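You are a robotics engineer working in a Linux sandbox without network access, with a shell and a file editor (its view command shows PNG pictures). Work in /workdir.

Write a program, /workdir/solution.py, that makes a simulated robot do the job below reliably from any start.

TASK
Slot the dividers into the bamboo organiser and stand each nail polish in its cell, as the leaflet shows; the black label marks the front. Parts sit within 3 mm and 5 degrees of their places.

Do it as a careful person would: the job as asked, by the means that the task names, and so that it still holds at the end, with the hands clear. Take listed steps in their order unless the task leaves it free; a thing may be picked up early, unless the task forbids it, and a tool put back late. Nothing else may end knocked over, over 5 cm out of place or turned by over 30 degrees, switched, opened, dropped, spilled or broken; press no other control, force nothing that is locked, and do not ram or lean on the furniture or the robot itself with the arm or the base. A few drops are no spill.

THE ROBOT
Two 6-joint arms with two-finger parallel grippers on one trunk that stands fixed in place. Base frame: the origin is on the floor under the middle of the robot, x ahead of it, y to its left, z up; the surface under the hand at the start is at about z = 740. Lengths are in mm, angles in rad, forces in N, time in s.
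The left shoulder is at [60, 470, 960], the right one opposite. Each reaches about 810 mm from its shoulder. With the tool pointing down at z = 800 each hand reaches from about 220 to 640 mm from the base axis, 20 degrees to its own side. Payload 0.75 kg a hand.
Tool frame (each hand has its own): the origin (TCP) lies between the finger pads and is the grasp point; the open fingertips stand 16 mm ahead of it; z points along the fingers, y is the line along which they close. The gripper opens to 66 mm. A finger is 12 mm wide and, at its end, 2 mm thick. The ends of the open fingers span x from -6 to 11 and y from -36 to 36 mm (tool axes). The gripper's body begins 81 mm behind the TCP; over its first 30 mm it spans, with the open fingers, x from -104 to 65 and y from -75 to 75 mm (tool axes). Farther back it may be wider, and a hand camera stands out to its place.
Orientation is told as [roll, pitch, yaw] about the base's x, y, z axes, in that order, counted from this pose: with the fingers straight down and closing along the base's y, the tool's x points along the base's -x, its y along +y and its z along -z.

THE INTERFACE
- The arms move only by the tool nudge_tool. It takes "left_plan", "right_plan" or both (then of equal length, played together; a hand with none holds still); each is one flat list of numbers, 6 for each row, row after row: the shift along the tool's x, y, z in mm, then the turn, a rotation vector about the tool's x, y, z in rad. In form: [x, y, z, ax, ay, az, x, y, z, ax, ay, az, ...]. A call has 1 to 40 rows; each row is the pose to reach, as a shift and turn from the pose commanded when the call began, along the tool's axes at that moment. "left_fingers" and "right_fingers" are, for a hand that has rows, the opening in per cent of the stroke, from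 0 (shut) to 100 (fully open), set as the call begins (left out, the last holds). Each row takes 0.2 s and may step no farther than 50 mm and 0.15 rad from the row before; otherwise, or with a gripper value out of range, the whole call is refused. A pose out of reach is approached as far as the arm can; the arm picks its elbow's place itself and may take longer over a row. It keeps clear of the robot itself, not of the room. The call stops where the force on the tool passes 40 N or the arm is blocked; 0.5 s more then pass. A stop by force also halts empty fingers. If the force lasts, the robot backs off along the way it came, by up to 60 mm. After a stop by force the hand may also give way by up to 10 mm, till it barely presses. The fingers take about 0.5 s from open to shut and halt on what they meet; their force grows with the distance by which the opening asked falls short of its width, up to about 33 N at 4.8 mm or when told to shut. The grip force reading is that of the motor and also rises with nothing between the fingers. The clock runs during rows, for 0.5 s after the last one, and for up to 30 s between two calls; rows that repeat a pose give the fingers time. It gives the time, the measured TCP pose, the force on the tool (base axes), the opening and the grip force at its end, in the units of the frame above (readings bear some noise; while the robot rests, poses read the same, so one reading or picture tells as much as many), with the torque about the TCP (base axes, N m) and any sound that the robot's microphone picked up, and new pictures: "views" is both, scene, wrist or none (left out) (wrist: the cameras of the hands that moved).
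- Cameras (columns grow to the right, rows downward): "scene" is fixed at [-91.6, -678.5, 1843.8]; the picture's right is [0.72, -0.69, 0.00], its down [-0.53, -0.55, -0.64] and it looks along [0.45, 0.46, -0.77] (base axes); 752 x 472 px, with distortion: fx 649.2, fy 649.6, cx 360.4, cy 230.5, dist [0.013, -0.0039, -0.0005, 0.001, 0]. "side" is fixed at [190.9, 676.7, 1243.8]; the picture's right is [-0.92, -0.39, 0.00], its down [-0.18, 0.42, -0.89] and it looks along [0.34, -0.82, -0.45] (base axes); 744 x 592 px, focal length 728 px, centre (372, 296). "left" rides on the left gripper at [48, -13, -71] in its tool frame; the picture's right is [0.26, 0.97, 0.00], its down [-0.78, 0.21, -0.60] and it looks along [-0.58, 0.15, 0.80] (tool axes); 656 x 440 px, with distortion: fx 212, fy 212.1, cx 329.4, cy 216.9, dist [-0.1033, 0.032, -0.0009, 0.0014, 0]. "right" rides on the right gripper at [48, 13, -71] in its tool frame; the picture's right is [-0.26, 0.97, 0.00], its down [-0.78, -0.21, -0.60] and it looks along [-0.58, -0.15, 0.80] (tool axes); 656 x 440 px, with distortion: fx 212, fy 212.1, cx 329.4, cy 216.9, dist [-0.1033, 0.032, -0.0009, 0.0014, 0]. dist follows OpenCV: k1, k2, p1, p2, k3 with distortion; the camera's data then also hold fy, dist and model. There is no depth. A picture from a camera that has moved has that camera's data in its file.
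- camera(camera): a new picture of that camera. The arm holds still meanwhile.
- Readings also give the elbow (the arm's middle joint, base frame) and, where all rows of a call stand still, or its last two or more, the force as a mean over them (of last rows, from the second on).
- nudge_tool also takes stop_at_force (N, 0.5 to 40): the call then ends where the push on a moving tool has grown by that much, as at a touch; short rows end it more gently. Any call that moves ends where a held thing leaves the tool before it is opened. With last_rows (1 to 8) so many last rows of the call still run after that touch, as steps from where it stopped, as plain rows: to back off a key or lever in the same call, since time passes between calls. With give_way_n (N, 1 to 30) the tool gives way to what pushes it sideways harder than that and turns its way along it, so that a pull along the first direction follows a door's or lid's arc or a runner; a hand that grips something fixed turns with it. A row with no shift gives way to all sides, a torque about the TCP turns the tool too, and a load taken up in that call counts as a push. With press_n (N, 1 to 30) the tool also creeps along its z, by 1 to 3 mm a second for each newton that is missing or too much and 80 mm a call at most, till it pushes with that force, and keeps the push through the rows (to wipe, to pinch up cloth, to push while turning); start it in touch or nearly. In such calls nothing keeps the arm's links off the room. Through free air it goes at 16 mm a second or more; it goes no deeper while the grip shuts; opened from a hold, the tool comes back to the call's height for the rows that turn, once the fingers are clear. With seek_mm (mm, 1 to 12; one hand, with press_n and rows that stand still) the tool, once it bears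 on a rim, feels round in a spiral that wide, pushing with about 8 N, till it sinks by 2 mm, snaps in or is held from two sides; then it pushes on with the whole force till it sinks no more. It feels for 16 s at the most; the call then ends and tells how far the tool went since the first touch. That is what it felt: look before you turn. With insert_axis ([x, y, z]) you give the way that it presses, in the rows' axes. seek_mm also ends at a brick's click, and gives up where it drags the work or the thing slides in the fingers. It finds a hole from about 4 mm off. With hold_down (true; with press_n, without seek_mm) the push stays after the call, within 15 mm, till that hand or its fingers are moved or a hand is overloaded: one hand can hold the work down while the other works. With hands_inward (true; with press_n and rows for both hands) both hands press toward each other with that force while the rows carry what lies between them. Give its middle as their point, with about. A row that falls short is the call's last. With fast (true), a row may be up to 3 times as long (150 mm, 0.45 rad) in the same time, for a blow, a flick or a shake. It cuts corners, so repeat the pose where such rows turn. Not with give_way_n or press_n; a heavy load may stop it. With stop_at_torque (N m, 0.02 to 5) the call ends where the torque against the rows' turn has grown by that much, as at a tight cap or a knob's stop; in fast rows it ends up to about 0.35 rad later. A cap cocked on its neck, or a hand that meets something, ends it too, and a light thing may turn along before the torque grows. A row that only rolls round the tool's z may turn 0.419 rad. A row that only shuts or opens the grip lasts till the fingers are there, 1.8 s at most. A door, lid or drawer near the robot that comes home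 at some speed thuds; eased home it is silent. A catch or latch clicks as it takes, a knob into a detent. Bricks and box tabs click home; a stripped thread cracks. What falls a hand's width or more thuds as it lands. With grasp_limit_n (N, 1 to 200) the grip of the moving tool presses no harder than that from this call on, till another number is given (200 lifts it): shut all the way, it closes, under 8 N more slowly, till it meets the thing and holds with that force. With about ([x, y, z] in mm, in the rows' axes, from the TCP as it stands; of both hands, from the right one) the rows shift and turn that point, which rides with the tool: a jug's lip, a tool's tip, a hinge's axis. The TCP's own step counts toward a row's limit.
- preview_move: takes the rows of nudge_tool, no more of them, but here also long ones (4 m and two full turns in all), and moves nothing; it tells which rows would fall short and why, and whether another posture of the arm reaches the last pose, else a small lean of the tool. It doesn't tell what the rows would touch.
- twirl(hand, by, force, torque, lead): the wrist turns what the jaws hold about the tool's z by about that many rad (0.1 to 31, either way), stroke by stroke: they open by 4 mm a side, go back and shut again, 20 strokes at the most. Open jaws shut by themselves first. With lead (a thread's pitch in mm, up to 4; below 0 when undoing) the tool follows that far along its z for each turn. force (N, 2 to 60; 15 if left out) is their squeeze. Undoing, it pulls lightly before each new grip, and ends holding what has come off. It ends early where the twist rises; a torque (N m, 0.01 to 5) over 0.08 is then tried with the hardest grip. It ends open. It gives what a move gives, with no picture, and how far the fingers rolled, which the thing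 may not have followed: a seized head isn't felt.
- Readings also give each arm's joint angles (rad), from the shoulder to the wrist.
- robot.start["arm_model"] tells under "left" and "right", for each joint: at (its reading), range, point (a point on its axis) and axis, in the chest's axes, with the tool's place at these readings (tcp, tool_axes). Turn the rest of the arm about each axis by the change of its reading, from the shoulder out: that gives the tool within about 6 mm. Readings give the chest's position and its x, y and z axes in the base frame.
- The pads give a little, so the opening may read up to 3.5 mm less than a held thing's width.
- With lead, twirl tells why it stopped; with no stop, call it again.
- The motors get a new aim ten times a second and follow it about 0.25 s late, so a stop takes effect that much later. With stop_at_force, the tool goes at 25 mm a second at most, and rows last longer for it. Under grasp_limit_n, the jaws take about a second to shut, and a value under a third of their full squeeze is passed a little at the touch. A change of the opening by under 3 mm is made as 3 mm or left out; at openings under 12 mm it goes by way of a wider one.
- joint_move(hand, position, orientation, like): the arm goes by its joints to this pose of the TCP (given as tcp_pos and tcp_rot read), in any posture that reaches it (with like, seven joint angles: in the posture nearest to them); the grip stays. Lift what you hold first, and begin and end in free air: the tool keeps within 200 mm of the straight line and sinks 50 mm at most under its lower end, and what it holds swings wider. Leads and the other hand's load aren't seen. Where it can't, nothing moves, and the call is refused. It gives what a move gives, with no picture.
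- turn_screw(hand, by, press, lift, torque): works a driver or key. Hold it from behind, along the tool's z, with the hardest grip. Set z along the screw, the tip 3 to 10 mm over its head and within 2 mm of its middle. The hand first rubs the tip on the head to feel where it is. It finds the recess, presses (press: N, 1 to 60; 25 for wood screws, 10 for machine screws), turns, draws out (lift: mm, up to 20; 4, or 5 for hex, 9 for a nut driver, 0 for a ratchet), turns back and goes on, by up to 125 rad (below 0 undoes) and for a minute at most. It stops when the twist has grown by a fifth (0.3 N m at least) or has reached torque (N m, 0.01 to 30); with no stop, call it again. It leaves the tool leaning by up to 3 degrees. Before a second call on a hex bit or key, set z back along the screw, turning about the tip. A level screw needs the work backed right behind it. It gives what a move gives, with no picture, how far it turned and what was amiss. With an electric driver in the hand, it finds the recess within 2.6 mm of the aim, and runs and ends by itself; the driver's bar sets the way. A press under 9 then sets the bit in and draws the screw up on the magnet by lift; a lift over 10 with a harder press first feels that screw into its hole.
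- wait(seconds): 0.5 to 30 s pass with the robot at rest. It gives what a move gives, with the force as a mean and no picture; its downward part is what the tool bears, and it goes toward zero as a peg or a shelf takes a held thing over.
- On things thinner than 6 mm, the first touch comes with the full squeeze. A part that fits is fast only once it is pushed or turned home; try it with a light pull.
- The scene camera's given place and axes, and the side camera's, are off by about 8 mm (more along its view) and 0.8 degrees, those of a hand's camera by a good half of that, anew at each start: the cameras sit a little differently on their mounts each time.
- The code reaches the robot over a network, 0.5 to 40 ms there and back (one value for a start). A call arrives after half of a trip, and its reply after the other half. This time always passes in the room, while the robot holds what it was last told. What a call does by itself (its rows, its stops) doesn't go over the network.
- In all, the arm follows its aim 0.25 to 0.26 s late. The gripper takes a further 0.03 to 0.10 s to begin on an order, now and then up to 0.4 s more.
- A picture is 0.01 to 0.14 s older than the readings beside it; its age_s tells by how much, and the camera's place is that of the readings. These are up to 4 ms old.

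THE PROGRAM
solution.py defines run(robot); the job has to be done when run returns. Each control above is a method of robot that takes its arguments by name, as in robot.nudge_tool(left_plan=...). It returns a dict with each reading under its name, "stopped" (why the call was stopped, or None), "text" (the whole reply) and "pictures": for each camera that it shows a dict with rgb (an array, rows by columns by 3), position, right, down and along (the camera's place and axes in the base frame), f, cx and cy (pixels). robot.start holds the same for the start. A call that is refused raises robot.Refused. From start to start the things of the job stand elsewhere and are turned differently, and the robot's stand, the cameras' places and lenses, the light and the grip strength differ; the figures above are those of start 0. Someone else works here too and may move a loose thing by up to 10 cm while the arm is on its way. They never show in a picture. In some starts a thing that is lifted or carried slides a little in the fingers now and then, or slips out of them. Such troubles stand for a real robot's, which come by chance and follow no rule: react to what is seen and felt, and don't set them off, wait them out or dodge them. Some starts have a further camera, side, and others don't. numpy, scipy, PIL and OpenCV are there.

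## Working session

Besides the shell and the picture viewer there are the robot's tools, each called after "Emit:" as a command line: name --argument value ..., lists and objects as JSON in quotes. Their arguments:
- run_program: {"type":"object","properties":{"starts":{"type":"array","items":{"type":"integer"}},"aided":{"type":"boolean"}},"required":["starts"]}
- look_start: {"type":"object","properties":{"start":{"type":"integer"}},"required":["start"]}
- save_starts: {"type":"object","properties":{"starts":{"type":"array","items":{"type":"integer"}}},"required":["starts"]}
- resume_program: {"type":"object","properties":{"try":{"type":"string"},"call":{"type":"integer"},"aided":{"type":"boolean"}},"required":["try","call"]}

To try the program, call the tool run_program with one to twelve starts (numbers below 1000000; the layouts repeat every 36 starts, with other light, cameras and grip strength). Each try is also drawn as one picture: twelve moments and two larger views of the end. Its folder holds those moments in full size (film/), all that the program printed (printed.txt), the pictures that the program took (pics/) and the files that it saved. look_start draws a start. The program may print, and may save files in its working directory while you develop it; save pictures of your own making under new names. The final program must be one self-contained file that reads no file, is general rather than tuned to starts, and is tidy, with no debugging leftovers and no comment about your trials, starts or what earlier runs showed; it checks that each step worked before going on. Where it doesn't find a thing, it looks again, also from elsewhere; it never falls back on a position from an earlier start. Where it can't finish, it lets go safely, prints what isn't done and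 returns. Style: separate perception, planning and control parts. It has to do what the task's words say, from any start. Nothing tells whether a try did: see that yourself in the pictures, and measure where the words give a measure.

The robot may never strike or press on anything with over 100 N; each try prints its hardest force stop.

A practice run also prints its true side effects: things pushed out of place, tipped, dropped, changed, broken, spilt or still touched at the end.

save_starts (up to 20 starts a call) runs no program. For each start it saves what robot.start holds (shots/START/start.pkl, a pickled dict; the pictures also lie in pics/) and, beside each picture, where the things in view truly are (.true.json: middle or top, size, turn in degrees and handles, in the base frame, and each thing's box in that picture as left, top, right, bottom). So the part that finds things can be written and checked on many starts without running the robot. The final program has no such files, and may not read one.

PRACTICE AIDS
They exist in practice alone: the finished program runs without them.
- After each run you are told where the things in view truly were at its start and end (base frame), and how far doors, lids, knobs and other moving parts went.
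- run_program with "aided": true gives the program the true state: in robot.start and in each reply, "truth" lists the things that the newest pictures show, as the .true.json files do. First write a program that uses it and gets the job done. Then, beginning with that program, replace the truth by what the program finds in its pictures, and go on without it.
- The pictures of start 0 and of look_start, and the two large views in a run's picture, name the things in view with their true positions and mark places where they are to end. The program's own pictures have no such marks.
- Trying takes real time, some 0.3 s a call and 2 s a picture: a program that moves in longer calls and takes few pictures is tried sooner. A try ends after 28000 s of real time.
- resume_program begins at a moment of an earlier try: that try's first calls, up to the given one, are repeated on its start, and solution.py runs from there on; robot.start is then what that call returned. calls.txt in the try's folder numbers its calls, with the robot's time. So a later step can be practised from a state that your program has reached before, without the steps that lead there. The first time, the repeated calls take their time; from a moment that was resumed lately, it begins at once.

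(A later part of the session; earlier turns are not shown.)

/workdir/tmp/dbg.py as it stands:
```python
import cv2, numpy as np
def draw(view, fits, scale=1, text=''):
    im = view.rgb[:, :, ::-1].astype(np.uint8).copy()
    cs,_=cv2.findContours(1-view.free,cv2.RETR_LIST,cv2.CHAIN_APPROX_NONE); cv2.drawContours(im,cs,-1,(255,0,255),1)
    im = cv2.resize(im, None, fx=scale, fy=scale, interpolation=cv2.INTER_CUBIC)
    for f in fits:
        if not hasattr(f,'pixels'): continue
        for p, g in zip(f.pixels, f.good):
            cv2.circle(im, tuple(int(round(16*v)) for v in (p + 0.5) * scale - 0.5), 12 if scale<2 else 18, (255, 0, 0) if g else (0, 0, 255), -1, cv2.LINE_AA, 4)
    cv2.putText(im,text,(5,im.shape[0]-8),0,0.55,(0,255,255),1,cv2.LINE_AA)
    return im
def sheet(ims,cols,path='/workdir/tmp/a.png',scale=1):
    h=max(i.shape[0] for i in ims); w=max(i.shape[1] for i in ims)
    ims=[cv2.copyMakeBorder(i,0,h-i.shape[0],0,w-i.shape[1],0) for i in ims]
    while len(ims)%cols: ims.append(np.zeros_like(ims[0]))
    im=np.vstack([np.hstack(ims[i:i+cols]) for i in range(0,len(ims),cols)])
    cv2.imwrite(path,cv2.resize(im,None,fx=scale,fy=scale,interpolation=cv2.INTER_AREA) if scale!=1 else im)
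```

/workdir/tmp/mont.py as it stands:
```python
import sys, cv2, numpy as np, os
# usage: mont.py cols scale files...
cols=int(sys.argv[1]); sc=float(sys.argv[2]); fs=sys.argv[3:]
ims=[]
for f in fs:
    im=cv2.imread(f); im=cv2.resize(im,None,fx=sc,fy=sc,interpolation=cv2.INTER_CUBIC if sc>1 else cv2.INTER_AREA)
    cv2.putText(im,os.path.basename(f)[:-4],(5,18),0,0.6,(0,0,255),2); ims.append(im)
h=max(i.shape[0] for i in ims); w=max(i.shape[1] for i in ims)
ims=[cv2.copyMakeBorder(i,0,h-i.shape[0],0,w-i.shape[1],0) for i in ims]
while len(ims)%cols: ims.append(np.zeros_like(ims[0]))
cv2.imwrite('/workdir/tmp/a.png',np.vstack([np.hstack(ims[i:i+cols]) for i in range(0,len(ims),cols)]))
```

```bash
cd /workdir && cat tmp/show.sh && cat dev/hooks.py && tmp/show.sh 028_start62 160 300
```

```text
#!/bin/bash
# show.sh run from to [all]
awk -v a=$2 -v b=$3 'match($0,/\[[0-9]+\]/) && RSTART<5 {n=substr($0,RSTART+1,RLENGTH-2)+0} n>=a && n<=b' /workdir/runs/$1/dbg.txt | if [ -n "$4" ]; then cat; else grep -v "^   \[\|is_in_gr\|  error       along\|  push_home"; fi | cut -c1-170
# ---- development hooks (not part of the final program)
import pickle as _pk, os as _os, copy as _copy, time as _time, traceback as _tb
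np.set_printoptions(precision=2,suppress=True,linewidth=200)
import json as _json, builtins as _b
_OPT=_json.load(open('/workdir/dev/opts.json'))
_out=open('dbg.txt','w')
def print(*a,**k): _b.print(*a,file=_out,flush=True,**k)
_S=dict(n=0,log=[],looks=[],fits=[],truth=None,moves=[])
class _Robot:
    def __init__(s,r): s.r=r; s.start=r.start; s.Refused=r.Refused; _S['reply']=r.start
    def __getattr__(s,k):
        f=getattr(s.r,k)
        def g(**kw):
            o=f(**kw); _S['n']+=1
            _S['log'].append((k,kw,{a:b for a,b in o.items() if a!='pictures'}))
            if 'time' in o: _S['reply']=o
            if o.get('truth'): _S['truth']=o['truth']
            if 'out of reach' in o['text'] or 'thud' in o['text'] or 'sound' in o['text'] or 'heard' in o['text']: print('[%d] !!'%_S['n'],k,o['stopped'],[l for l in o['text'].split('\n') if not l.startswith(('left_','right_','chest','time'))and 'joints allow' not in l])
            return o
        return g
def _versus(names):
    sc=_S.get('scene'); T=_S['truth']; org=[t for t in T or [] if 'organiser' in t['name']]
    if not org or not sc.knows('organiser'): return ''
    O=flat_pose(*org[0]['centre'][:2],740,np.radians(org[0]['yaw']+90)); out=''
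    for n in dict.fromkeys(names):
        if n in('organiser','rack') or not sc.knows(n) or n in sc.lost or (sc.parent(n) in('table','rack') and sc.is_upright(n)): continue
        e=apply(sc.pose(n,'organiser'),Z*(39 if n in CELLS else -20)); w=apply(O,e)
        t=min([t for t in T if ('bottle' in t['name'])==(n in CELLS)],key=lambda t:np.linalg.norm(t['centre']-w))
        out+='| %s true-est %s tilt %s'%(n[:3]+n[-1],(t['centre']-w).round(1),t['tilt'])
    return out
def _flush():
    if _S['fits']:
        v=_S['fits'][0][0]; im=cv2.resize(v.rgb[:,:,::-1].astype(np.uint8),None,fx=1.5,fy=1.5,interpolation=cv2.INTER_CUBIC); txt=''
        for _,name,f in _S['fits']:
            txt+=' %s %.2f/%d s%.1f'%(name[:3]+name[-1],f.share,f.in_view,getattr(f,'surprise',-1))
            for p,g in zip(getattr(f,'pixels',[]),getattr(f,'good',[])): cv2.circle(im,tuple(int(round(16*c)) for c in (p+.5)*1.5-.5),14,(255,0,0) if g else (0,0,255),-1,cv2.LINE_AA,4)
        cv2.putText(im,'%d'%v.n+txt[:110],(5,im.shape[0]-8),0,0.55,(0,255,255),1,cv2.LINE_AA); cv2.imwrite('d%03d.jpg'%v.n,im,[1,88])
        print('   [%d] %s:%s'%(v.n,v.camera[:5],txt[:150]),_versus([n for _,n,f in _S['fits']]))
    _S['fits']=[]
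_fit=Scene.fit
def _fit2(self,view,name):
    f=_fit(self,view,name)
    if _S['fits'] and _S['fits'][0][0] is not view: _flush()
    _S['fits'].append((view,name,f)); return f
Scene.fit=_fit2
_look=Body.look
def _look2(self,cameras):
    _flush(); vs=_look(self,cameras); _S['scene']=self.scene
    sc=_copy.copy(self.scene); sc.frames={k:_copy.copy(f) for k,f in sc.frames.items()}; sc.covariance=sc.covariance.copy()
    for k in ('angles','opening','shapes'): setattr(sc,k,dict(getattr(sc,k)))
    for i,v in enumerate(vs):
        v.n=_S['n']-len(vs)+1+i
        _S['looks'].append((v.n,cameras[i],{k:(dict(vars(f),chain=None),type(f).__name__) for k,f in sc.frames.items()},sc.covariance.astype(np.float32),sc.angles,sc.opening,list(sc.shapes),set(sc.lost)))
    return vs
Body.look=_look2
_follow=Body.follow
def _follow2(self,goals,free=True,**kw):
    _flush(); n0=_S['n']; want={s:self.arms[s].solve(g[-1]) if len(g)<6 else self.arms[s].course(g)[-1] for s,g in goals.items()}; q0={s:self.arms[s].angles for s in goals}
    r=_follow(self,goals,free,**kw)
    for s,g in goals.items():
        a=self.arms[s]; _S['moves'].append((_S['n'],s,free,q0[s],want[s],a.angles,a.aim,a.way,gap(g[-1],a.tool)))
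    return r
Body.follow=_follow2
_mis=Job.misfit
def _mis2(self,name,slot):
    import sys as _s
    _flush(); m=_mis(self,name,slot); print('      %-11s along %.1f side %s up %s F %s'%(_s._getframe(1).f_code.co_name,m[0,0],m[1].round(1),m[2].round(1),_S['reply']['left_ft_force'])); return m
Job.misfit=_mis2
_err=Job.error
def _err2(self,c):
    import sys as _s
    _flush(); m=_err(self,c)
    if m<20: print('      error %s %.1f'%(c,m),(self.scene.pose(c,'organiser')[:3,3]-PARTS[c][:3,3]).round(1))
    return m
Job.error=_err2
def _desc(p): return '%s z-axis %s x-axis %s'%(p[:3,3].round(),p[:3,2].round(2),p[:3,0].round(2))
_pg=plan_grip
def plan_grip(scene,chain,name,failed):
    g=_pg(scene,chain,name,failed); _flush()
    print('      grip',name,_desc(scene.pose(name)),None if g is None else 'open %.0f width %.0f crowd %.0f held %s tilt %.0f'%(g.opening,g.width,crowding(g,scene.obstacles(name)),(inverse(scene.pose(name))@g.tool)[:3,3].round(),np.degrees(tilt_of(inverse(scene.pose(name))@g.tool)))); return g
_pr=plan_rest
def plan_rest(scene,side,outlines):
    r=_pr(scene,side,outlines); _flush(); print('      rest',None if r is None else _desc(r)); return r
_su=Scene.suspect
def _su2(self,views,name,near):
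    r=_su(self,views,name,near); _flush(); print('      suspect',None if r is None else _desc(r)); return r
Scene.suspect=_su2
def _dropper(method):
    f=getattr(Job,method)
    def g(self,name,*a):
        d=_OPT.get('drop',{}).get(name)
        if d:
            frame,x,y,z,yaw,tilt,roll=d.pop(0); side=hand_for(name)
            base=np.eye(4) if frame=='base' else self.scene.pose(frame)
            T=base@pose((x,y,z),turn(Z,np.radians(yaw))@turn(X,np.radians(roll)))@tool_pose((0,0,0),0,np.radians(tilt))
            self.travel({side:shifted(T,Z*30),other_hand(side):lookout_pose(other_hand(side),*LOOKOUTS[-1])},clear=120); self.body.move({side:T})
            print('[%d] INJECTED DROP'%_S['n']); self.body.fingers({side:66}); self.lift([side],70); self.body.fingers({side:0})
        return f(self,name,*a)
    setattr(Job,method,g)
_dropper('hover'); _dropper('put_bottle')
_pa=Job.put_all
def _pa2(self,step,names,home=None):
    names=[n for n in names if n in _OPT.get('only',PARTS)]
    if names: return _pa(self,step,names,home if 'only' not in _OPT else None)
Job.put_all=_pa2
def _ti(self,*a): Exception.__init__(self,*a); _flush(); print('[%d] TROUBLE'%_S['n'],*a)
Trouble.__init__=_ti
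def _wrap(name):
    f=getattr(Job,name)
    def g(self,*a,**k):
        _flush(); print('[%d] t=%.0f %s'%(_S['n'],_S['reply']['time'],name),*[x for x in a if isinstance(x,str) or isinstance(x,list) and len(x)<4])
        _S[name]=_S.get(name,0)+1
        if _S[name]>_OPT.get(name,99): raise SystemError('dev stop')
        try: return f(self,*a,**k)
        finally: _flush()
    setattr(Job,name,g)
for _n in ('survey','slide','set_down','push_home','take','hover','put_bottle','search','seek','inspect','withdraw'):
    if hasattr(Job,_n): _wrap(_n)
_run=run
def run(robot):
    global _OPT
    if isinstance(_OPT,list):
        _k=int(open('/workdir/dev/counter').read()); open('/workdir/dev/counter','w').write(str(_k+1)); _OPT=_OPT[_k%len(_OPT)]
    print('OPT',_OPT); t=_time.time(); c=_time.process_time()
    try: _run(_Robot(robot))
    except Exception: print(_tb.format_exc())
    _flush(); print('calls',_S['n'],'looks',len(_S['looks']),'real %.0f cpu %.0f'%(_time.time()-t,_time.process_time()-c))
    _b.print(''.join(l[:110].rstrip()+'\n' for l in open('dbg.txt').readlines() if 'TROUBLE' in l or 'Error' in l or 'INJECT' in l or l.startswith(('calls','Stopped','The ')))[-1200:])
    _pk.dump(dict(start={k:v for k,v in robot.start.items() if k!='pictures'},log=_S['log'],looks=_S['looks'],moves=_S['moves']),open('log.pkl','wb'))
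      enter_far_groove along 0.3 side [ 0.2 -0.6] up [-8.4 -3. ] F [-0.7, 2.8, 2.4]
[160] t=274 push_home divider 6
      error divider 6 -0.1 [-0.2 -0.  -0.1]
[166] t=284 slide
[194] t=330 take divider 1
      grip divider 1 [555.  57. 788.] z-axis [-0.  0.  1.] x-axis [1.   0.03 0.  ] open 19 width 5 crowd 0 held [-17.  -0. -10.] tilt 34
[203] t=350 hover divider 1
      hover       along 6.9 side [ 0.5 -0.5] up [25.1 45.4] F [-8.8, 13.3, 2.8]
      enter_near_groove along 1.2 side [-0.2 -4.5] up [-9.3  7.9] F [15.2, -21.3, -6.5]
      enter_far_groove along 1.2 side [-0.2 -4.5] up [-9.3  7.9] F [15.2, -21.3, -6.5]
      enter_far_groove along 0.3 side [0.  0.2] up [-6.6  8.3] F [-10.7, 17.1, 2.6]
      enter_far_groove along 0.9 side [-0.3 -1.7] up [-9.5 -1.1] F [-6.5, 11.3, 3.8]
[217] TROUBLE short divider 1 does not find its second groove
[218] t=379 hover divider 1
      hover       along 3.8 side [-1.3 -1.7] up [24.  41.8] F [-0.3, -0.8, 4.2]
      enter_near_groove along 1.0 side [0.4 0.8] up [-8.6 11.5] F [14.3, -22.6, -5.1]
      enter_far_groove along 1.0 side [0.4 0.8] up [-8.6 11.5] F [14.3, -22.6, -5.1]
      enter_far_groove along 0.4 side [0.1 0.8] up [-7.4  6.8] F [-11.4, 17.3, 0.5]
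      enter_far_groove along 0.3 side [-0.3 -1.4] up [-8.7 -4.1] F [-7.3, 11.4, 2.7]
[232] t=401 push_home divider 1
      error divider 1 0.1 [ 0.6 -0.1 -0.1]
[238] t=411 take divider 3
      grip divider 3 [552. 123. 788.] z-axis [-0.  0.  1.] x-axis [1.   0.03 0.  ] open 19 width 5 crowd 0 held [-18.  -0. -10.] tilt 30
[246] t=425 hover divider 3
[248] INJECTED DROP
[251] TROUBLE short divider 3 slipped out of the fingers
[252] t=440 seek divider 3
      suspect [381. 192. 788.] z-axis [-0.12 -0.08  0.99] x-axis [ 0.92 -0.38  0.08]
[264] t=457 take divider 3
      grip divider 3 [382. 193. 790.] z-axis [-0.09  0.    1.  ] x-axis [ 0.92 -0.38  0.09] open 21 width 5 crowd 0 held [-22.   1. -15.] tilt 10
[272] t=472 hover divider 3
[272] t=472 set_down left
      rest [280. 150. 780.] z-axis [0. 0. 1.] x-axis [ 0.2  -0.98  0.  ]
[280] TROUBLE short divider 3 cannot be brought to its place as it is held
[281] t=492 take divider 3
      grip divider 3 [280. 150. 780.] z-axis [0. 0. 1.] x-axis [ 0.2  -0.98  0.  ] open 19 width 5 crowd 0 held [-22.  -0. -15.] tilt 10
[290] t=510 hover divider 3
[290] t=510 set_down left
      rest [280. 150. 780.] z-axis [0. 0. 1.] x-axis [ 0.2  -0.98  0.  ]
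[298] TROUBLE short divider 3 cannot be brought to its place as it is held
[299] t=530 take divider 3
      grip divider 3 [280. 150. 780.] z-axis [0. 0. 1.] x-axis [ 0.2  -0.98  0.  ] open 19 width 5 crowd 0 held [-22.  -0. -15.] tilt 10
```

```bash
cd /workdir && tmp/show.sh 028_start62 340 533; cat tmp/rp.py
```

```text
[344] t=625 hover divider 3
[344] t=625 set_down left
      rest [280. 150. 780.] z-axis [0. 0. 1.] x-axis [ 0.2  -0.98  0.  ]
[352] TROUBLE short divider 3 cannot be brought to its place as it is held
[353] t=644 take divider 3
      grip divider 3 [280. 150. 780.] z-axis [0. 0. 1.] x-axis [ 0.2  -0.98  0.  ] open 19 width 5 crowd 0 held [-22.  -0.  -5.] tilt 20
[362] t=663 hover divider 3
[362] t=663 set_down left
      rest [280. 150. 780.] z-axis [0. 0. 1.] x-axis [ 0.2  -0.98  0.  ]
[370] TROUBLE short divider 3 cannot be brought to its place as it is held
[371] t=682 take divider 3
      grip divider 3 [280. 150. 780.] z-axis [0. 0. 1.] x-axis [ 0.2  -0.98  0.  ] open 19 width 5 crowd 0 held [-22.  -0.  -5.] tilt 20
[380] t=701 hover divider 3
[380] t=701 set_down left
      rest [280. 150. 780.] z-axis [-0.01 -0.    1.  ] x-axis [ 0.2  -0.98  0.  ]
[388] TROUBLE short divider 3 cannot be brought to its place as it is held
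[389] t=720 take divider 3
      grip divider 3 [280. 150. 780.] z-axis [-0.01 -0.    1.  ] x-axis [ 0.2  -0.98  0.  ] open 19 width 5 crowd 0 held [-22.   0.  -5.] tilt 20
[398] t=738 hover divider 3
      hover       along 1.6 side [-0.3 -0.4] up [23.7 39.2] F [3.9, -6.1, 3.4]
      enter_near_groove along -0.5 side [0.5 0.3] up [-6.3 -4.5] F [14.5, -26.0, -2.1]
      enter_far_groove along -0.5 side [0.5 0.3] up [-6.3 -4.5] F [14.5, -26.0, -2.1]
      enter_far_groove along -0.4 side [0.1 0.3] up [-10.4  -7.3] F [14.2, -23.7, -2.8]
      enter_far_groove along -0.5 side [ 0.2 -0.9] up [-4.9 -6.2] F [-11.5, 21.4, 1.6]
[412] t=764 push_home divider 3
      error divider 3 7.0 [ 9.3 -0.6  4.2]
[419] TROUBLE short divider 3 does not go all the way down
      error divider 3 7.2 [ 9.2 -0.6  4.3]
[422] t=779 take divider 3
      grip divider 3 [ 393. -137.  793.] z-axis [ 0.01 -0.02  1.  ] x-axis [ 0.45 -0.89 -0.02] open 19 width 5 crowd 27 held [-17.   0. -10.] tilt 34
[429] t=790 push_home divider 3
      error divider 3 18.6 [ 6.9  1.5 15.1]
[436] TROUBLE short divider 3 does not go all the way down
[438] t=800 take divider 3
      grip divider 3 [ 395. -135.  807.] z-axis [-0.03  0.03  1.  ] x-axis [ 0.46 -0.89  0.05] open 20 width 5 crowd 29 held [-18.   0. -10.] tilt 30
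[440] t=803 search ['organiser']
      grip divider 3 [ 395. -136.  804.] z-axis [-0.03  0.03  1.  ] x-axis [ 0.46 -0.89  0.04] open 19 width 5 crowd 30 held [-18.   0. -10.] tilt 30
[451] t=832 search ['organiser']
      grip divider 3 [ 395. -135.  804.] z-axis [-0.03  0.03  1.  ] x-axis [ 0.46 -0.89  0.04] open 19 width 5 crowd 30 held [-18.   0. -10.] tilt 30
[462] t=860 search ['organiser']
      grip divider 3 [ 395. -135.  804.] z-axis [-0.03  0.03  1.  ] x-axis [ 0.46 -0.89  0.04] open 19 width 5 crowd 30 held [-18.   0. -10.] tilt 30
[473] t=889 search ['organiser']
[482] TROUBLE short divider 3 does not stay where it is seen
[482] t=910 seek divider 3
[488] t=921 take divider 3
      grip divider 3 [ 389. -128.  813.] z-axis [-0.07  0.09  0.99] x-axis [ 0.45 -0.88  0.11] open 20 width 5 crowd 0 held [-18.   0. -10.] tilt 30
[490] t=927 search ['organiser']
      grip divider 3 [ 389. -127.  812.] z-axis [-0.07  0.09  0.99] x-axis [ 0.45 -0.88  0.11] open 20 width 5 crowd 0 held [-18.   0. -10.] tilt 30
[501] t=956 search ['organiser']
      grip divider 3 [ 389. -127.  813.] z-axis [-0.07  0.09  0.99] x-axis [ 0.45 -0.88  0.11] open 20 width 5 crowd 0 held [-18.   0. -10.] tilt 30
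[512] t=984 search ['organiser']
      grip divider 3 [ 388. -128.  812.] z-axis [-0.07  0.09  0.99] x-axis [ 0.45 -0.88  0.11] open 20 width 5 crowd 0 held [-18.   0. -10.] tilt 30
[523] t=1014 search ['organiser']
[532] TROUBLE short divider 3 does not stay where it is seen
Stopped: short divider 3 does not stay where it is seen. Not in place: short divider 3, short divider 5, short divider 7, the red bottle, the orange bottle, the yellow bo
[532] t=1035 withdraw
calls 533 looks 204 real 1018 cpu 124
# replay helper: restores the scene at a look of a run
import sys, pickle, json, glob, copy
sys.path.insert(0,'/workdir/tmp')
from lib import *
import lib
from dbg import *
np.set_printoptions(precision=2,suppress=True,linewidth=200)
class Run:
    def __init__(s,name):
        s.dir=sorted(glob.glob('/workdir/runs/%s*'%name))[0]; s.d=pickle.load(open(s.dir+'/log.pkl','rb'))
        s.looks={l[0]:l for l in s.d['looks']}; s.order=[l[0] for l in s.d['looks']]
        s.files=sorted((f for f in glob.glob(s.dir+'/pics/*.png') if not f.split('/')[-1].startswith('000')),key=lambda f:int(f.split('/')[-1].split('_')[0]))
    def pic(s,f):
        p=json.load(open(f[:-4]+'.json')); p['rgb']=cv2.imread(f)[:,:,::-1].copy(); return p
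    def start(s):
        st=dict(s.d['start']); st['pictures']={f.split('_')[-1][:-4]:s.pic(f) for f in sorted(glob.glob(s.dir+'/pics/000_*.png'))}; return st
    def picture(s,n): return s.pic(s.files[s.order.index(n)])
    def truth(s,n): return s.d['log'][n-1][2].get('truth')
    def scene(s,n):
        sc=Scene(s.start()); _,cam,frames,cov,angles,opening,shapes=s.looks[n][:7]
        sc.frames={}
        for k,(v,t) in frames.items():
            f=object.__new__(getattr(lib,t)); f.__dict__.update(v)
            if t=='ArmFrame': f.chain=sc.chains[k.split()[0]]
            sc.frames[k]=f
        sc.covariance=cov.astype(float); sc.angles=dict(angles); sc.opening=dict(opening)
        sc.shapes={k:(ORGANISER if k=='organiser' else BottleShape(k) if k in CELLS else DIVIDERS[DIVIDER_KINDS[k]]) for k in shapes}
        sc.lost=set(s.looks[n][7]) if len(s.looks[n])>7 else set()
        return sc,sc.view(s.picture(n),cam)
```

```bash
cd /workdir && tmp/show.sh 028_start62 0 165; cat tmp/plans.py; cat tmp/fake.py
```

```text
OPT {'seek': 12, 'drop': {'divider 4': [['rack', 0, 3, 80, 0, 10, 0]], 'divider 3': [['base', 380, 200, 880, -20, 10, 0]], 'yellow': [['base', 500, -250, 860, 10, 20, 10]
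[2] t=2 survey
[2] t=2 search
[11] t=18 slide
[39] t=61 take divider 2
      grip divider 2 [554.  90. 786.] z-axis [-0.  0.  1.] x-axis [1.   0.04 0.  ] open 19 width 5 crowd 10 held [  7.  -0. -15.] tilt 20
[47] t=76 hover divider 2
      hover       along 7.0 side [-1.4 -2. ] up [22.3 43.2] F [2.4, -2.3, 3.4]
      enter_near_groove along 1.4 side [-0.3  0.9] up [-7.3 13.7] F [12.7, -21.8, -4.5]
      enter_far_groove along 1.4 side [-0.3  0.9] up [-7.3 13.7] F [12.7, -21.8, -4.5]
      enter_far_groove along 0.1 side [0.3 2.2] up [-6.3  7.8] F [-9.5, 13.4, 1.7]
      enter_far_groove along 0.9 side [-0.7 -1.8] up [-7.4 -5.4] F [-4.5, 7.1, 1.8]
[61] t=102 push_home divider 2
      error divider 2 0.7 [-0.8  0.1  0.5]
[67] t=112 take divider 4
      grip divider 4 [552. 156. 786.] z-axis [-0.  0.  1.] x-axis [1.   0.04 0.  ] open 19 width 5 crowd 5 held [  5.  -0. -15.] tilt 15
[75] t=126 hover divider 4
[77] INJECTED DROP
[80] TROUBLE long divider 4 slipped out of the fingers
[81] t=139 seek divider 4
[87] t=149 take divider 4
      grip divider 4 [544. 155. 786.] z-axis [ 0.   -0.07  1.  ] x-axis [ 1.    0.04 -0.  ] open 24 width 5 crowd 16 held [  3.   1. -15.] tilt 10
[95] t=163 hover divider 4
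      hover       along 7.6 side [-1.8 -1.2] up [13.  40.1] F [3.2, -5.5, 4.9]
      hover       along 4.2 side [1.1 1.3] up [24.7 41.7] F [2.9, -5.4, 4.7]
      enter_near_groove along 0.4 side [-0.4 -1.3] up [-10.9   7.3] F [11.9, -21.2, -3.9]
      enter_far_groove along 0.4 side [-0.4 -1.3] up [-10.9   7.3] F [11.9, -21.2, -3.9]
      enter_far_groove along 0.5 side [-0.5 -1.1] up [-11.3   7.2] F [-1.7, 2.5, 3.1]
      enter_far_groove along -0.3 side [-0.3 -0.3] up [-10.9  -5.9] F [-8.0, 13.8, 1.4]
[113] t=193 push_home divider 4
      error divider 4 0.2 [-0.   0.6  0.1]
[119] t=202 take divider 6
      grip divider 6 [549. 222. 787.] z-axis [-0.  0.  1.] x-axis [1.   0.04 0.  ] open 19 width 5 crowd 5 held [  3.  -0. -15.] tilt 10
[127] t=218 hover divider 6
      hover       along 5.5 side [ 0.5 -0.1] up [10.6 48.9] F [1.4, -3.4, 4.6]
      hover       along 2.5 side [-0.1 -0.8] up [24.1 39.3] F [1.2, -1.0, 3.2]
      enter_near_groove along 0.7 side [-0.1 -1.4] up [-4.6  2.7] F [8.3, -23.6, -4.8]
      enter_far_groove along 0.7 side [-0.1 -1.4] up [-4.6  2.7] F [8.3, -23.6, -4.8]
      enter_far_groove along 0.8 side [-0.6 -0.7] up [-5.4  5.7] F [10.9, -27.2, -3.4]
      enter_far_groove along 0.7 side [-0.   2.3] up [-4.7  0.8] F [-7.7, 21.5, 0.4]
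[145] TROUBLE long divider 6 does not find its second groove
[146] t=251 hover divider 6
      hover       along 3.2 side [ 0.5 -0.6] up [27.8 43.9] F [2.3, -5.9, 3.9]
      enter_near_groove along 0.9 side [-0.1  0.2] up [-7.9  5.4] F [11.2, -27.1, -3.6]
      enter_far_groove along 0.9 side [-0.1  0.2] up [-7.9  5.4] F [11.2, -27.1, -3.6]
      enter_far_groove along 0.3 side [0.3 0.5] up [-6.9  6.1] F [1.3, -3.9, -6.6]
      enter_far_groove along 0.3 side [ 0.2 -0.6] up [-8.4 -3. ] F [-0.7, 2.8, 2.4]
[160] t=274 push_home divider 6
      error divider 6 -0.1 [-0.2 -0.  -0.1]
from fake import *
seen=set(); z=np.zeros((6,6))
for s in L:
    if (len(sys.argv)>1 and str(s) not in sys.argv[1:]) or (len(sys.argv)==1 and tuple(L[s][0]) in seen and L[s][0][1]>-100): continue
    seen.add(tuple(L[s][0])); job,sc=fake(s); ch=sc.chains; home=sc.pose('organiser'); out='%d %s'%(s,L[s][0]); t0=time.time()
    for name in PARTS:
        stages=['bottles'] if name in CELLS else ['long','short','bottles'][DIVIDER_KINDS[name]=='short':]
        if stage_efforts(ch,sc.pose('organiser'),stages[0]).max()>MOST_EFFORT:
            M=job.slide_map(); p=M.path(M.workplace(stages)); sc.place('organiser','table',p[-1],z); out+=' ->(%.0f,%.0f,%.0f)'%(*p[-1][:2,3],np.degrees(yaw_of(p[-1])))
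        side=hand_for(name); g=plan_grip(sc,ch[side],name,[]); out+=' '+show(name,sc,g)
        if g is not None:
            fake_hold(sc,side,name,g)
            if name in CELLS:
                t=plan_turn(sc,ch[side],name); out+='>X' if t is None else '>%.0f'%np.degrees(yaw_of(t))
            elif not serves(DIVIDER_KINDS[name],sc.pose('left tool',name)): out+='>X'
        sc.put(name,'organiser',PARTS[name],z)
    print(out,'%.0fs'%(time.time()-t0),len(viewpoints(ch['right'],apply(home,Z*RIM))),len(viewpoints(ch['left'],apply(sc.pose('organiser'),Z*RIM))),flush=True)
print([[ch[s].is_easy(lookout_pose(s,*l)) for l in LOOKOUTS] for s in SIDES])
from rp import *
import time
L=pickle.load(open('/workdir/tmp/layouts.pkl','rb'))
B={'blue':(-76,-223),'orange':(-12,-223),'purple':(52,-223),'green':(116,-223),'yellow':(-76,-297),'pink':(-12,-297),'red':(52,-297)}
START=Run('023_start47').start()
class FR: start=START
def fake(s):
    o,rk,ry=L[s]; job=Job(FR); sc=job.scene; z=np.zeros((6,6))
    for n in ['organiser','rack',*CELLS]: sc._introduce(n)
    sc.place('organiser','table',flat_pose(*o,740,0),z); sc.place('rack','table',flat_pose(*rk,740,ry if abs(ry)<0.3 else np.radians(ry)),z)
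    for c,b in B.items(): sc.place(c,'table',pose((o[0]+b[0],o[1]+b[1],745)),z)
    F=np.array([sc.pose(c)[:2,3] for c in CELLS]); job.tray=rectangle(pose((*(F.max(0)+F.min(0))/2,0)),np.ptp(F,axis=0)/2+41)
    return job,sc
def fake_hold(sc,side,name,grip):
    ch=sc.chains[side]; q=ch.posture(grip.tool); sc.angles[side]=q; sc.frames[side+' arm'].read(q); sc.opening[side]=grip.width-0.5
    sc.pinch(side,name,np.zeros((6,6)))
def show(name,sc,g):
    if g is None: return 'NONE'
    h=inverse(sc.pose(name))@g.tool; t=tilt_of(h); c=crowding(g,sc.obstacles(name))
    if name in CELLS: return '%.0f/a%.0f%s'%(np.degrees(t),np.degrees(askew(sc.chains['right'],g.tool)),'/c%.0f'%c if c>0 else '')
    return '%.0f/%.0f/d%.0f%s'%(np.degrees(t),h[0,3]*np.sign(h[1,1])-(5-h[2,3])*np.sin(t),-h[2,3],'/c%.0f'%c if c>0 else '')
```

```bash
cd /workdir && tmp/show.sh 028_start62 389 445 all | cut -c1-200; ls runs/028_start62/d4[0-3]*.jpg | tr '\n' ' '
```

```text
[389] t=720 take divider 3
      grip divider 3 [280. 150. 780.] z-axis [-0.01 -0.    1.  ] x-axis [ 0.2  -0.98  0.  ] open 19 width 5 crowd 0 held [-22.   0.  -5.] tilt 20
   [392] left : div3 0.99/209 s0.6 
   [394] left : div3 0.97/230 s0.9 
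[398] t=738 hover divider 3
   [401] right: orgr 0.95/693 s0.5 
   [402] left : orgr 0.94/1377 s0.8 
   [401] right: div3 0.87/134 s0.6 | div3 true-est [ 0.6  0.5 -0.4] tilt 4
   [402] left : div3 0.68/120 s1.5 | div3 true-est [ 0.6  0.4 -0.4] tilt 4
      hover       along 1.6 side [-0.3 -0.4] up [23.7 39.2] F [3.9, -6.1, 3.4]
   [407] right: orgr 0.95/686 s0.4 
   [408] left : orgr 0.91/1262 s1.6 
   [407] right: div3 0.74/123 s1.4 | div3 true-est [ 0.1  0.6 -0.4] tilt 1
   [408] left : div3 0.71/115 s1.4 | div3 true-est [ 0.1  0.7 -0.6] tilt 1
      enter_near_groove along -0.5 side [0.5 0.3] up [-6.3 -4.5] F [14.5, -26.0, -2.1]
      enter_far_groove along -0.5 side [0.5 0.3] up [-6.3 -4.5] F [14.5, -26.0, -2.1]
      enter_far_groove along -0.4 side [0.1 0.3] up [-10.4  -7.3] F [14.2, -23.7, -2.8]
   [411] right: orgr 0.96/723 s1.4 
   [412] left : orgr 0.91/1249 s1.8 
   [411] right: div3 0.88/120 s0.7 | div3 true-est [-0.2  0.4 -0.6] tilt 1
   [412] left : div3 0.75/118 s0.8 | div3 true-est [-0.2  0.4 -0.4] tilt 1
      enter_far_groove along -0.5 side [ 0.2 -0.9] up [-4.9 -6.2] F [-11.5, 21.4, 1.6]
[412] t=764 push_home divider 3
      push_home   along -0.5 side [ 0.2 -0.9] up [-4.9 -6.2] F [-11.5, 21.4, 1.6]
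      push_home   along 5.5 side [-0.6 -0.4] up [-26.5 -21.6] F [-4.8, 8.6, 15.5]
      push_home   along 8.8 side [-0.1 -0.8] up [-31.5 -22.8] F [-9.3, 17.9, 16.3]
   [418] right: orgr 0.88/822 s1.4 div3 0.74/134 s3.2 | div3 true-est [-4.2  8.4 -0.1] tilt 2
   [419] left : orgr 0.94/1607 s0.6 div3 0.97/158 s0.9 | div3 true-est [-4.2  8.5 -0.2] tilt 2
      is_in_grooves along 8.2 side [-0.4 -0.9] up [-33.  -38.6] F [-2.7, 4.3, -5.5]
      error       along 8.2 side [-0.4 -0.9] up [-33.  -38.6] F [-2.7, 4.3, -5.5]
      error divider 3 7.0 [ 9.3 -0.6  4.2]
[419] TROUBLE short divider 3 does not go all the way down
      is_in_grooves along 8.2 side [-0.4 -0.9] up [-33.  -38.6] F [-1.2, 3.3, -5.8]
   [421] right: orgr 0.90/941 s0.5 div3 0.75/126 s1.0 | div3 true-est [-4.1  8.4 -0.3] tilt 2
   [422] left : orgr 0.95/1552 s0.6 div3 0.99/139 s0.3 | div3 true-est [-4.1  8.4 -0.3] tilt 2
      is_in_grooves along 8.0 side [-0.4 -1. ] up [-32.8 -38.6] F [-1.2, 3.3, -5.8]
      error       along 8.0 side [-0.4 -1. ] up [-32.8 -38.6] F [-1.2, 3.3, -5.8]
      error divider 3 7.2 [ 9.2 -0.6  4.3]
[422] t=779 take divider 3
      grip divider 3 [ 393. -137.  793.] z-axis [ 0.01 -0.02  1.  ] x-axis [ 0.45 -0.89 -0.02] open 19 width 5 crowd 27 held [-17.   0. -10.] tilt 34
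   [424] left : orgr 0.94/1607 s0.9 div3 0.99/148 s0.4 | div3 true-est [-4.1  8.4 -0.3] tilt 2
   [426] left : orgr 0.88/1430 s1.3 div3 0.97/158 s1.0 | div3 true-est [-4.1  8.4 -0.2] tilt 2
[429] t=790 push_home divider 3
      push_home   along 8.0 side [1.4 0.7] up [-33.  -38.6] F [-12.0, 22.7, 16.1]
      push_home   along 4.8 side [0.8 1.2] up [-38.5 -34.3] F [-0.8, 1.8, 16.3]
      push_home   along 6.3 side [1.  0.8] up [-39.4 -33.6] F [-6.9, 12.1, 23.4]
   [435] right: orgr 0.58/889 s1.0 div3 0.23/104 s0.5 | div3 true-est [-5.8  7.  22.9] tilt 7
   [436] left : orgr 0.47/1388 s1.5 div3 0.95/167 s3.9 | div3 true-est [-5.5  6.5 10.9] tilt 7
      is_in_grooves along 8.2 side [0.9 2.4] up [-28.3 -21.4] F [-1.9, 3.0, -6.5]
      error       along 8.2 side [0.9 2.4] up [-28.3 -21.4] F [-1.9, 3.0, -6.5]
      error divider 3 18.6 [ 6.9  1.5 15.1]
[436] TROUBLE short divider 3 does not go all the way down
      is_in_grooves along 8.2 side [0.9 2.4] up [-28.3 -21.4] F [-1.9, 3.0, -6.5]
   [437] right: orgr 0.59/863 s0.1 div3 0.28/122 s0.9 | div3 true-est [-5.5  6.5 10.9] tilt 7
   [438] left : orgr 0.48/1412 s2.4 div3 0.95/167 s2.1 | div3 true-est [-5.6  6.5  8.3] tilt 7
      is_in_grooves along 8.4 side [1.  2.4] up [-26.5 -18.2] F [-1.9, 3.0, -6.5]
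      error       along 8.4 side [1.  2.4] up [-26.5 -18.2] F [-1.9, 3.0, -6.5]
[438] t=800 take divider 3
      grip divider 3 [ 395. -135.  807.] z-axis [-0.03  0.03  1.  ] x-axis [ 0.46 -0.89  0.05] open 20 width 5 crowd 29 held [-18.   0. -10.] tilt 30
   [440] left : orgr 0.44/1516 s1.4 orgr 0.43/1523 s3.5 orgr 0.21/1156 s2.7 orgr 0.10/1247 s2.3 orgr 0.23/1512 s3.8 orgr 0.25/1450 s3.8 orgr 0.12/1014 s2.1 
[440] t=803 search ['organiser']
   [442] left : orgr 0.04/74 s1.0 orgr 0.12/82 s1.7 orgr 0.00/0 s-1.0 orgr 0.16/79 s1.1 orgr 0.02/138 s0.3 orgr 0.03/119 s0.2 
   [443] right: orgr 0.26/448 s2.2 orgr 0.29/448 s1.0 orgr 0.26/451 s0.8 orgr 0.27/456 s1.5 orgr 0.24/524 s0.8 orgr 0.25/450 s1.3 
   [445] left : orgr 0.07/151 s2.8 orgr 0.02/190 s0.2 orgr 0.03/233 s1.3 orgr 0.03/269 s0.4 orgr 0.03/161 s2.4 orgr 0.04/140 s2.8 
runs/028_start62/d401.jpg runs/028_start62/d402.jpg runs/028_start62/d407.jpg runs/028_start62/d408.jpg runs/028_start62/d411.jpg runs/028_start62/d412.jpg runs/028_start62/d418.jpg runs/028_start62/d419.jpg runs/028_start62/d421.jpg runs/028_start62/d422.jpg runs/028_start62/d424.jpg runs/028_start62/d426.jpg runs/028_start62/d435.jpg runs/028_start62/d436.jpg runs/028_start62/d437.jpg runs/028_start62/d438.jpg 
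```

```bash
cd /workdir && python tmp/mont.py 2 0.8 runs/028_start62/d411.jpg runs/028_start62/d412.jpg runs/028_start62/d418.jpg runs/028_start62/d419.jpg
```

```text
(no output)
```

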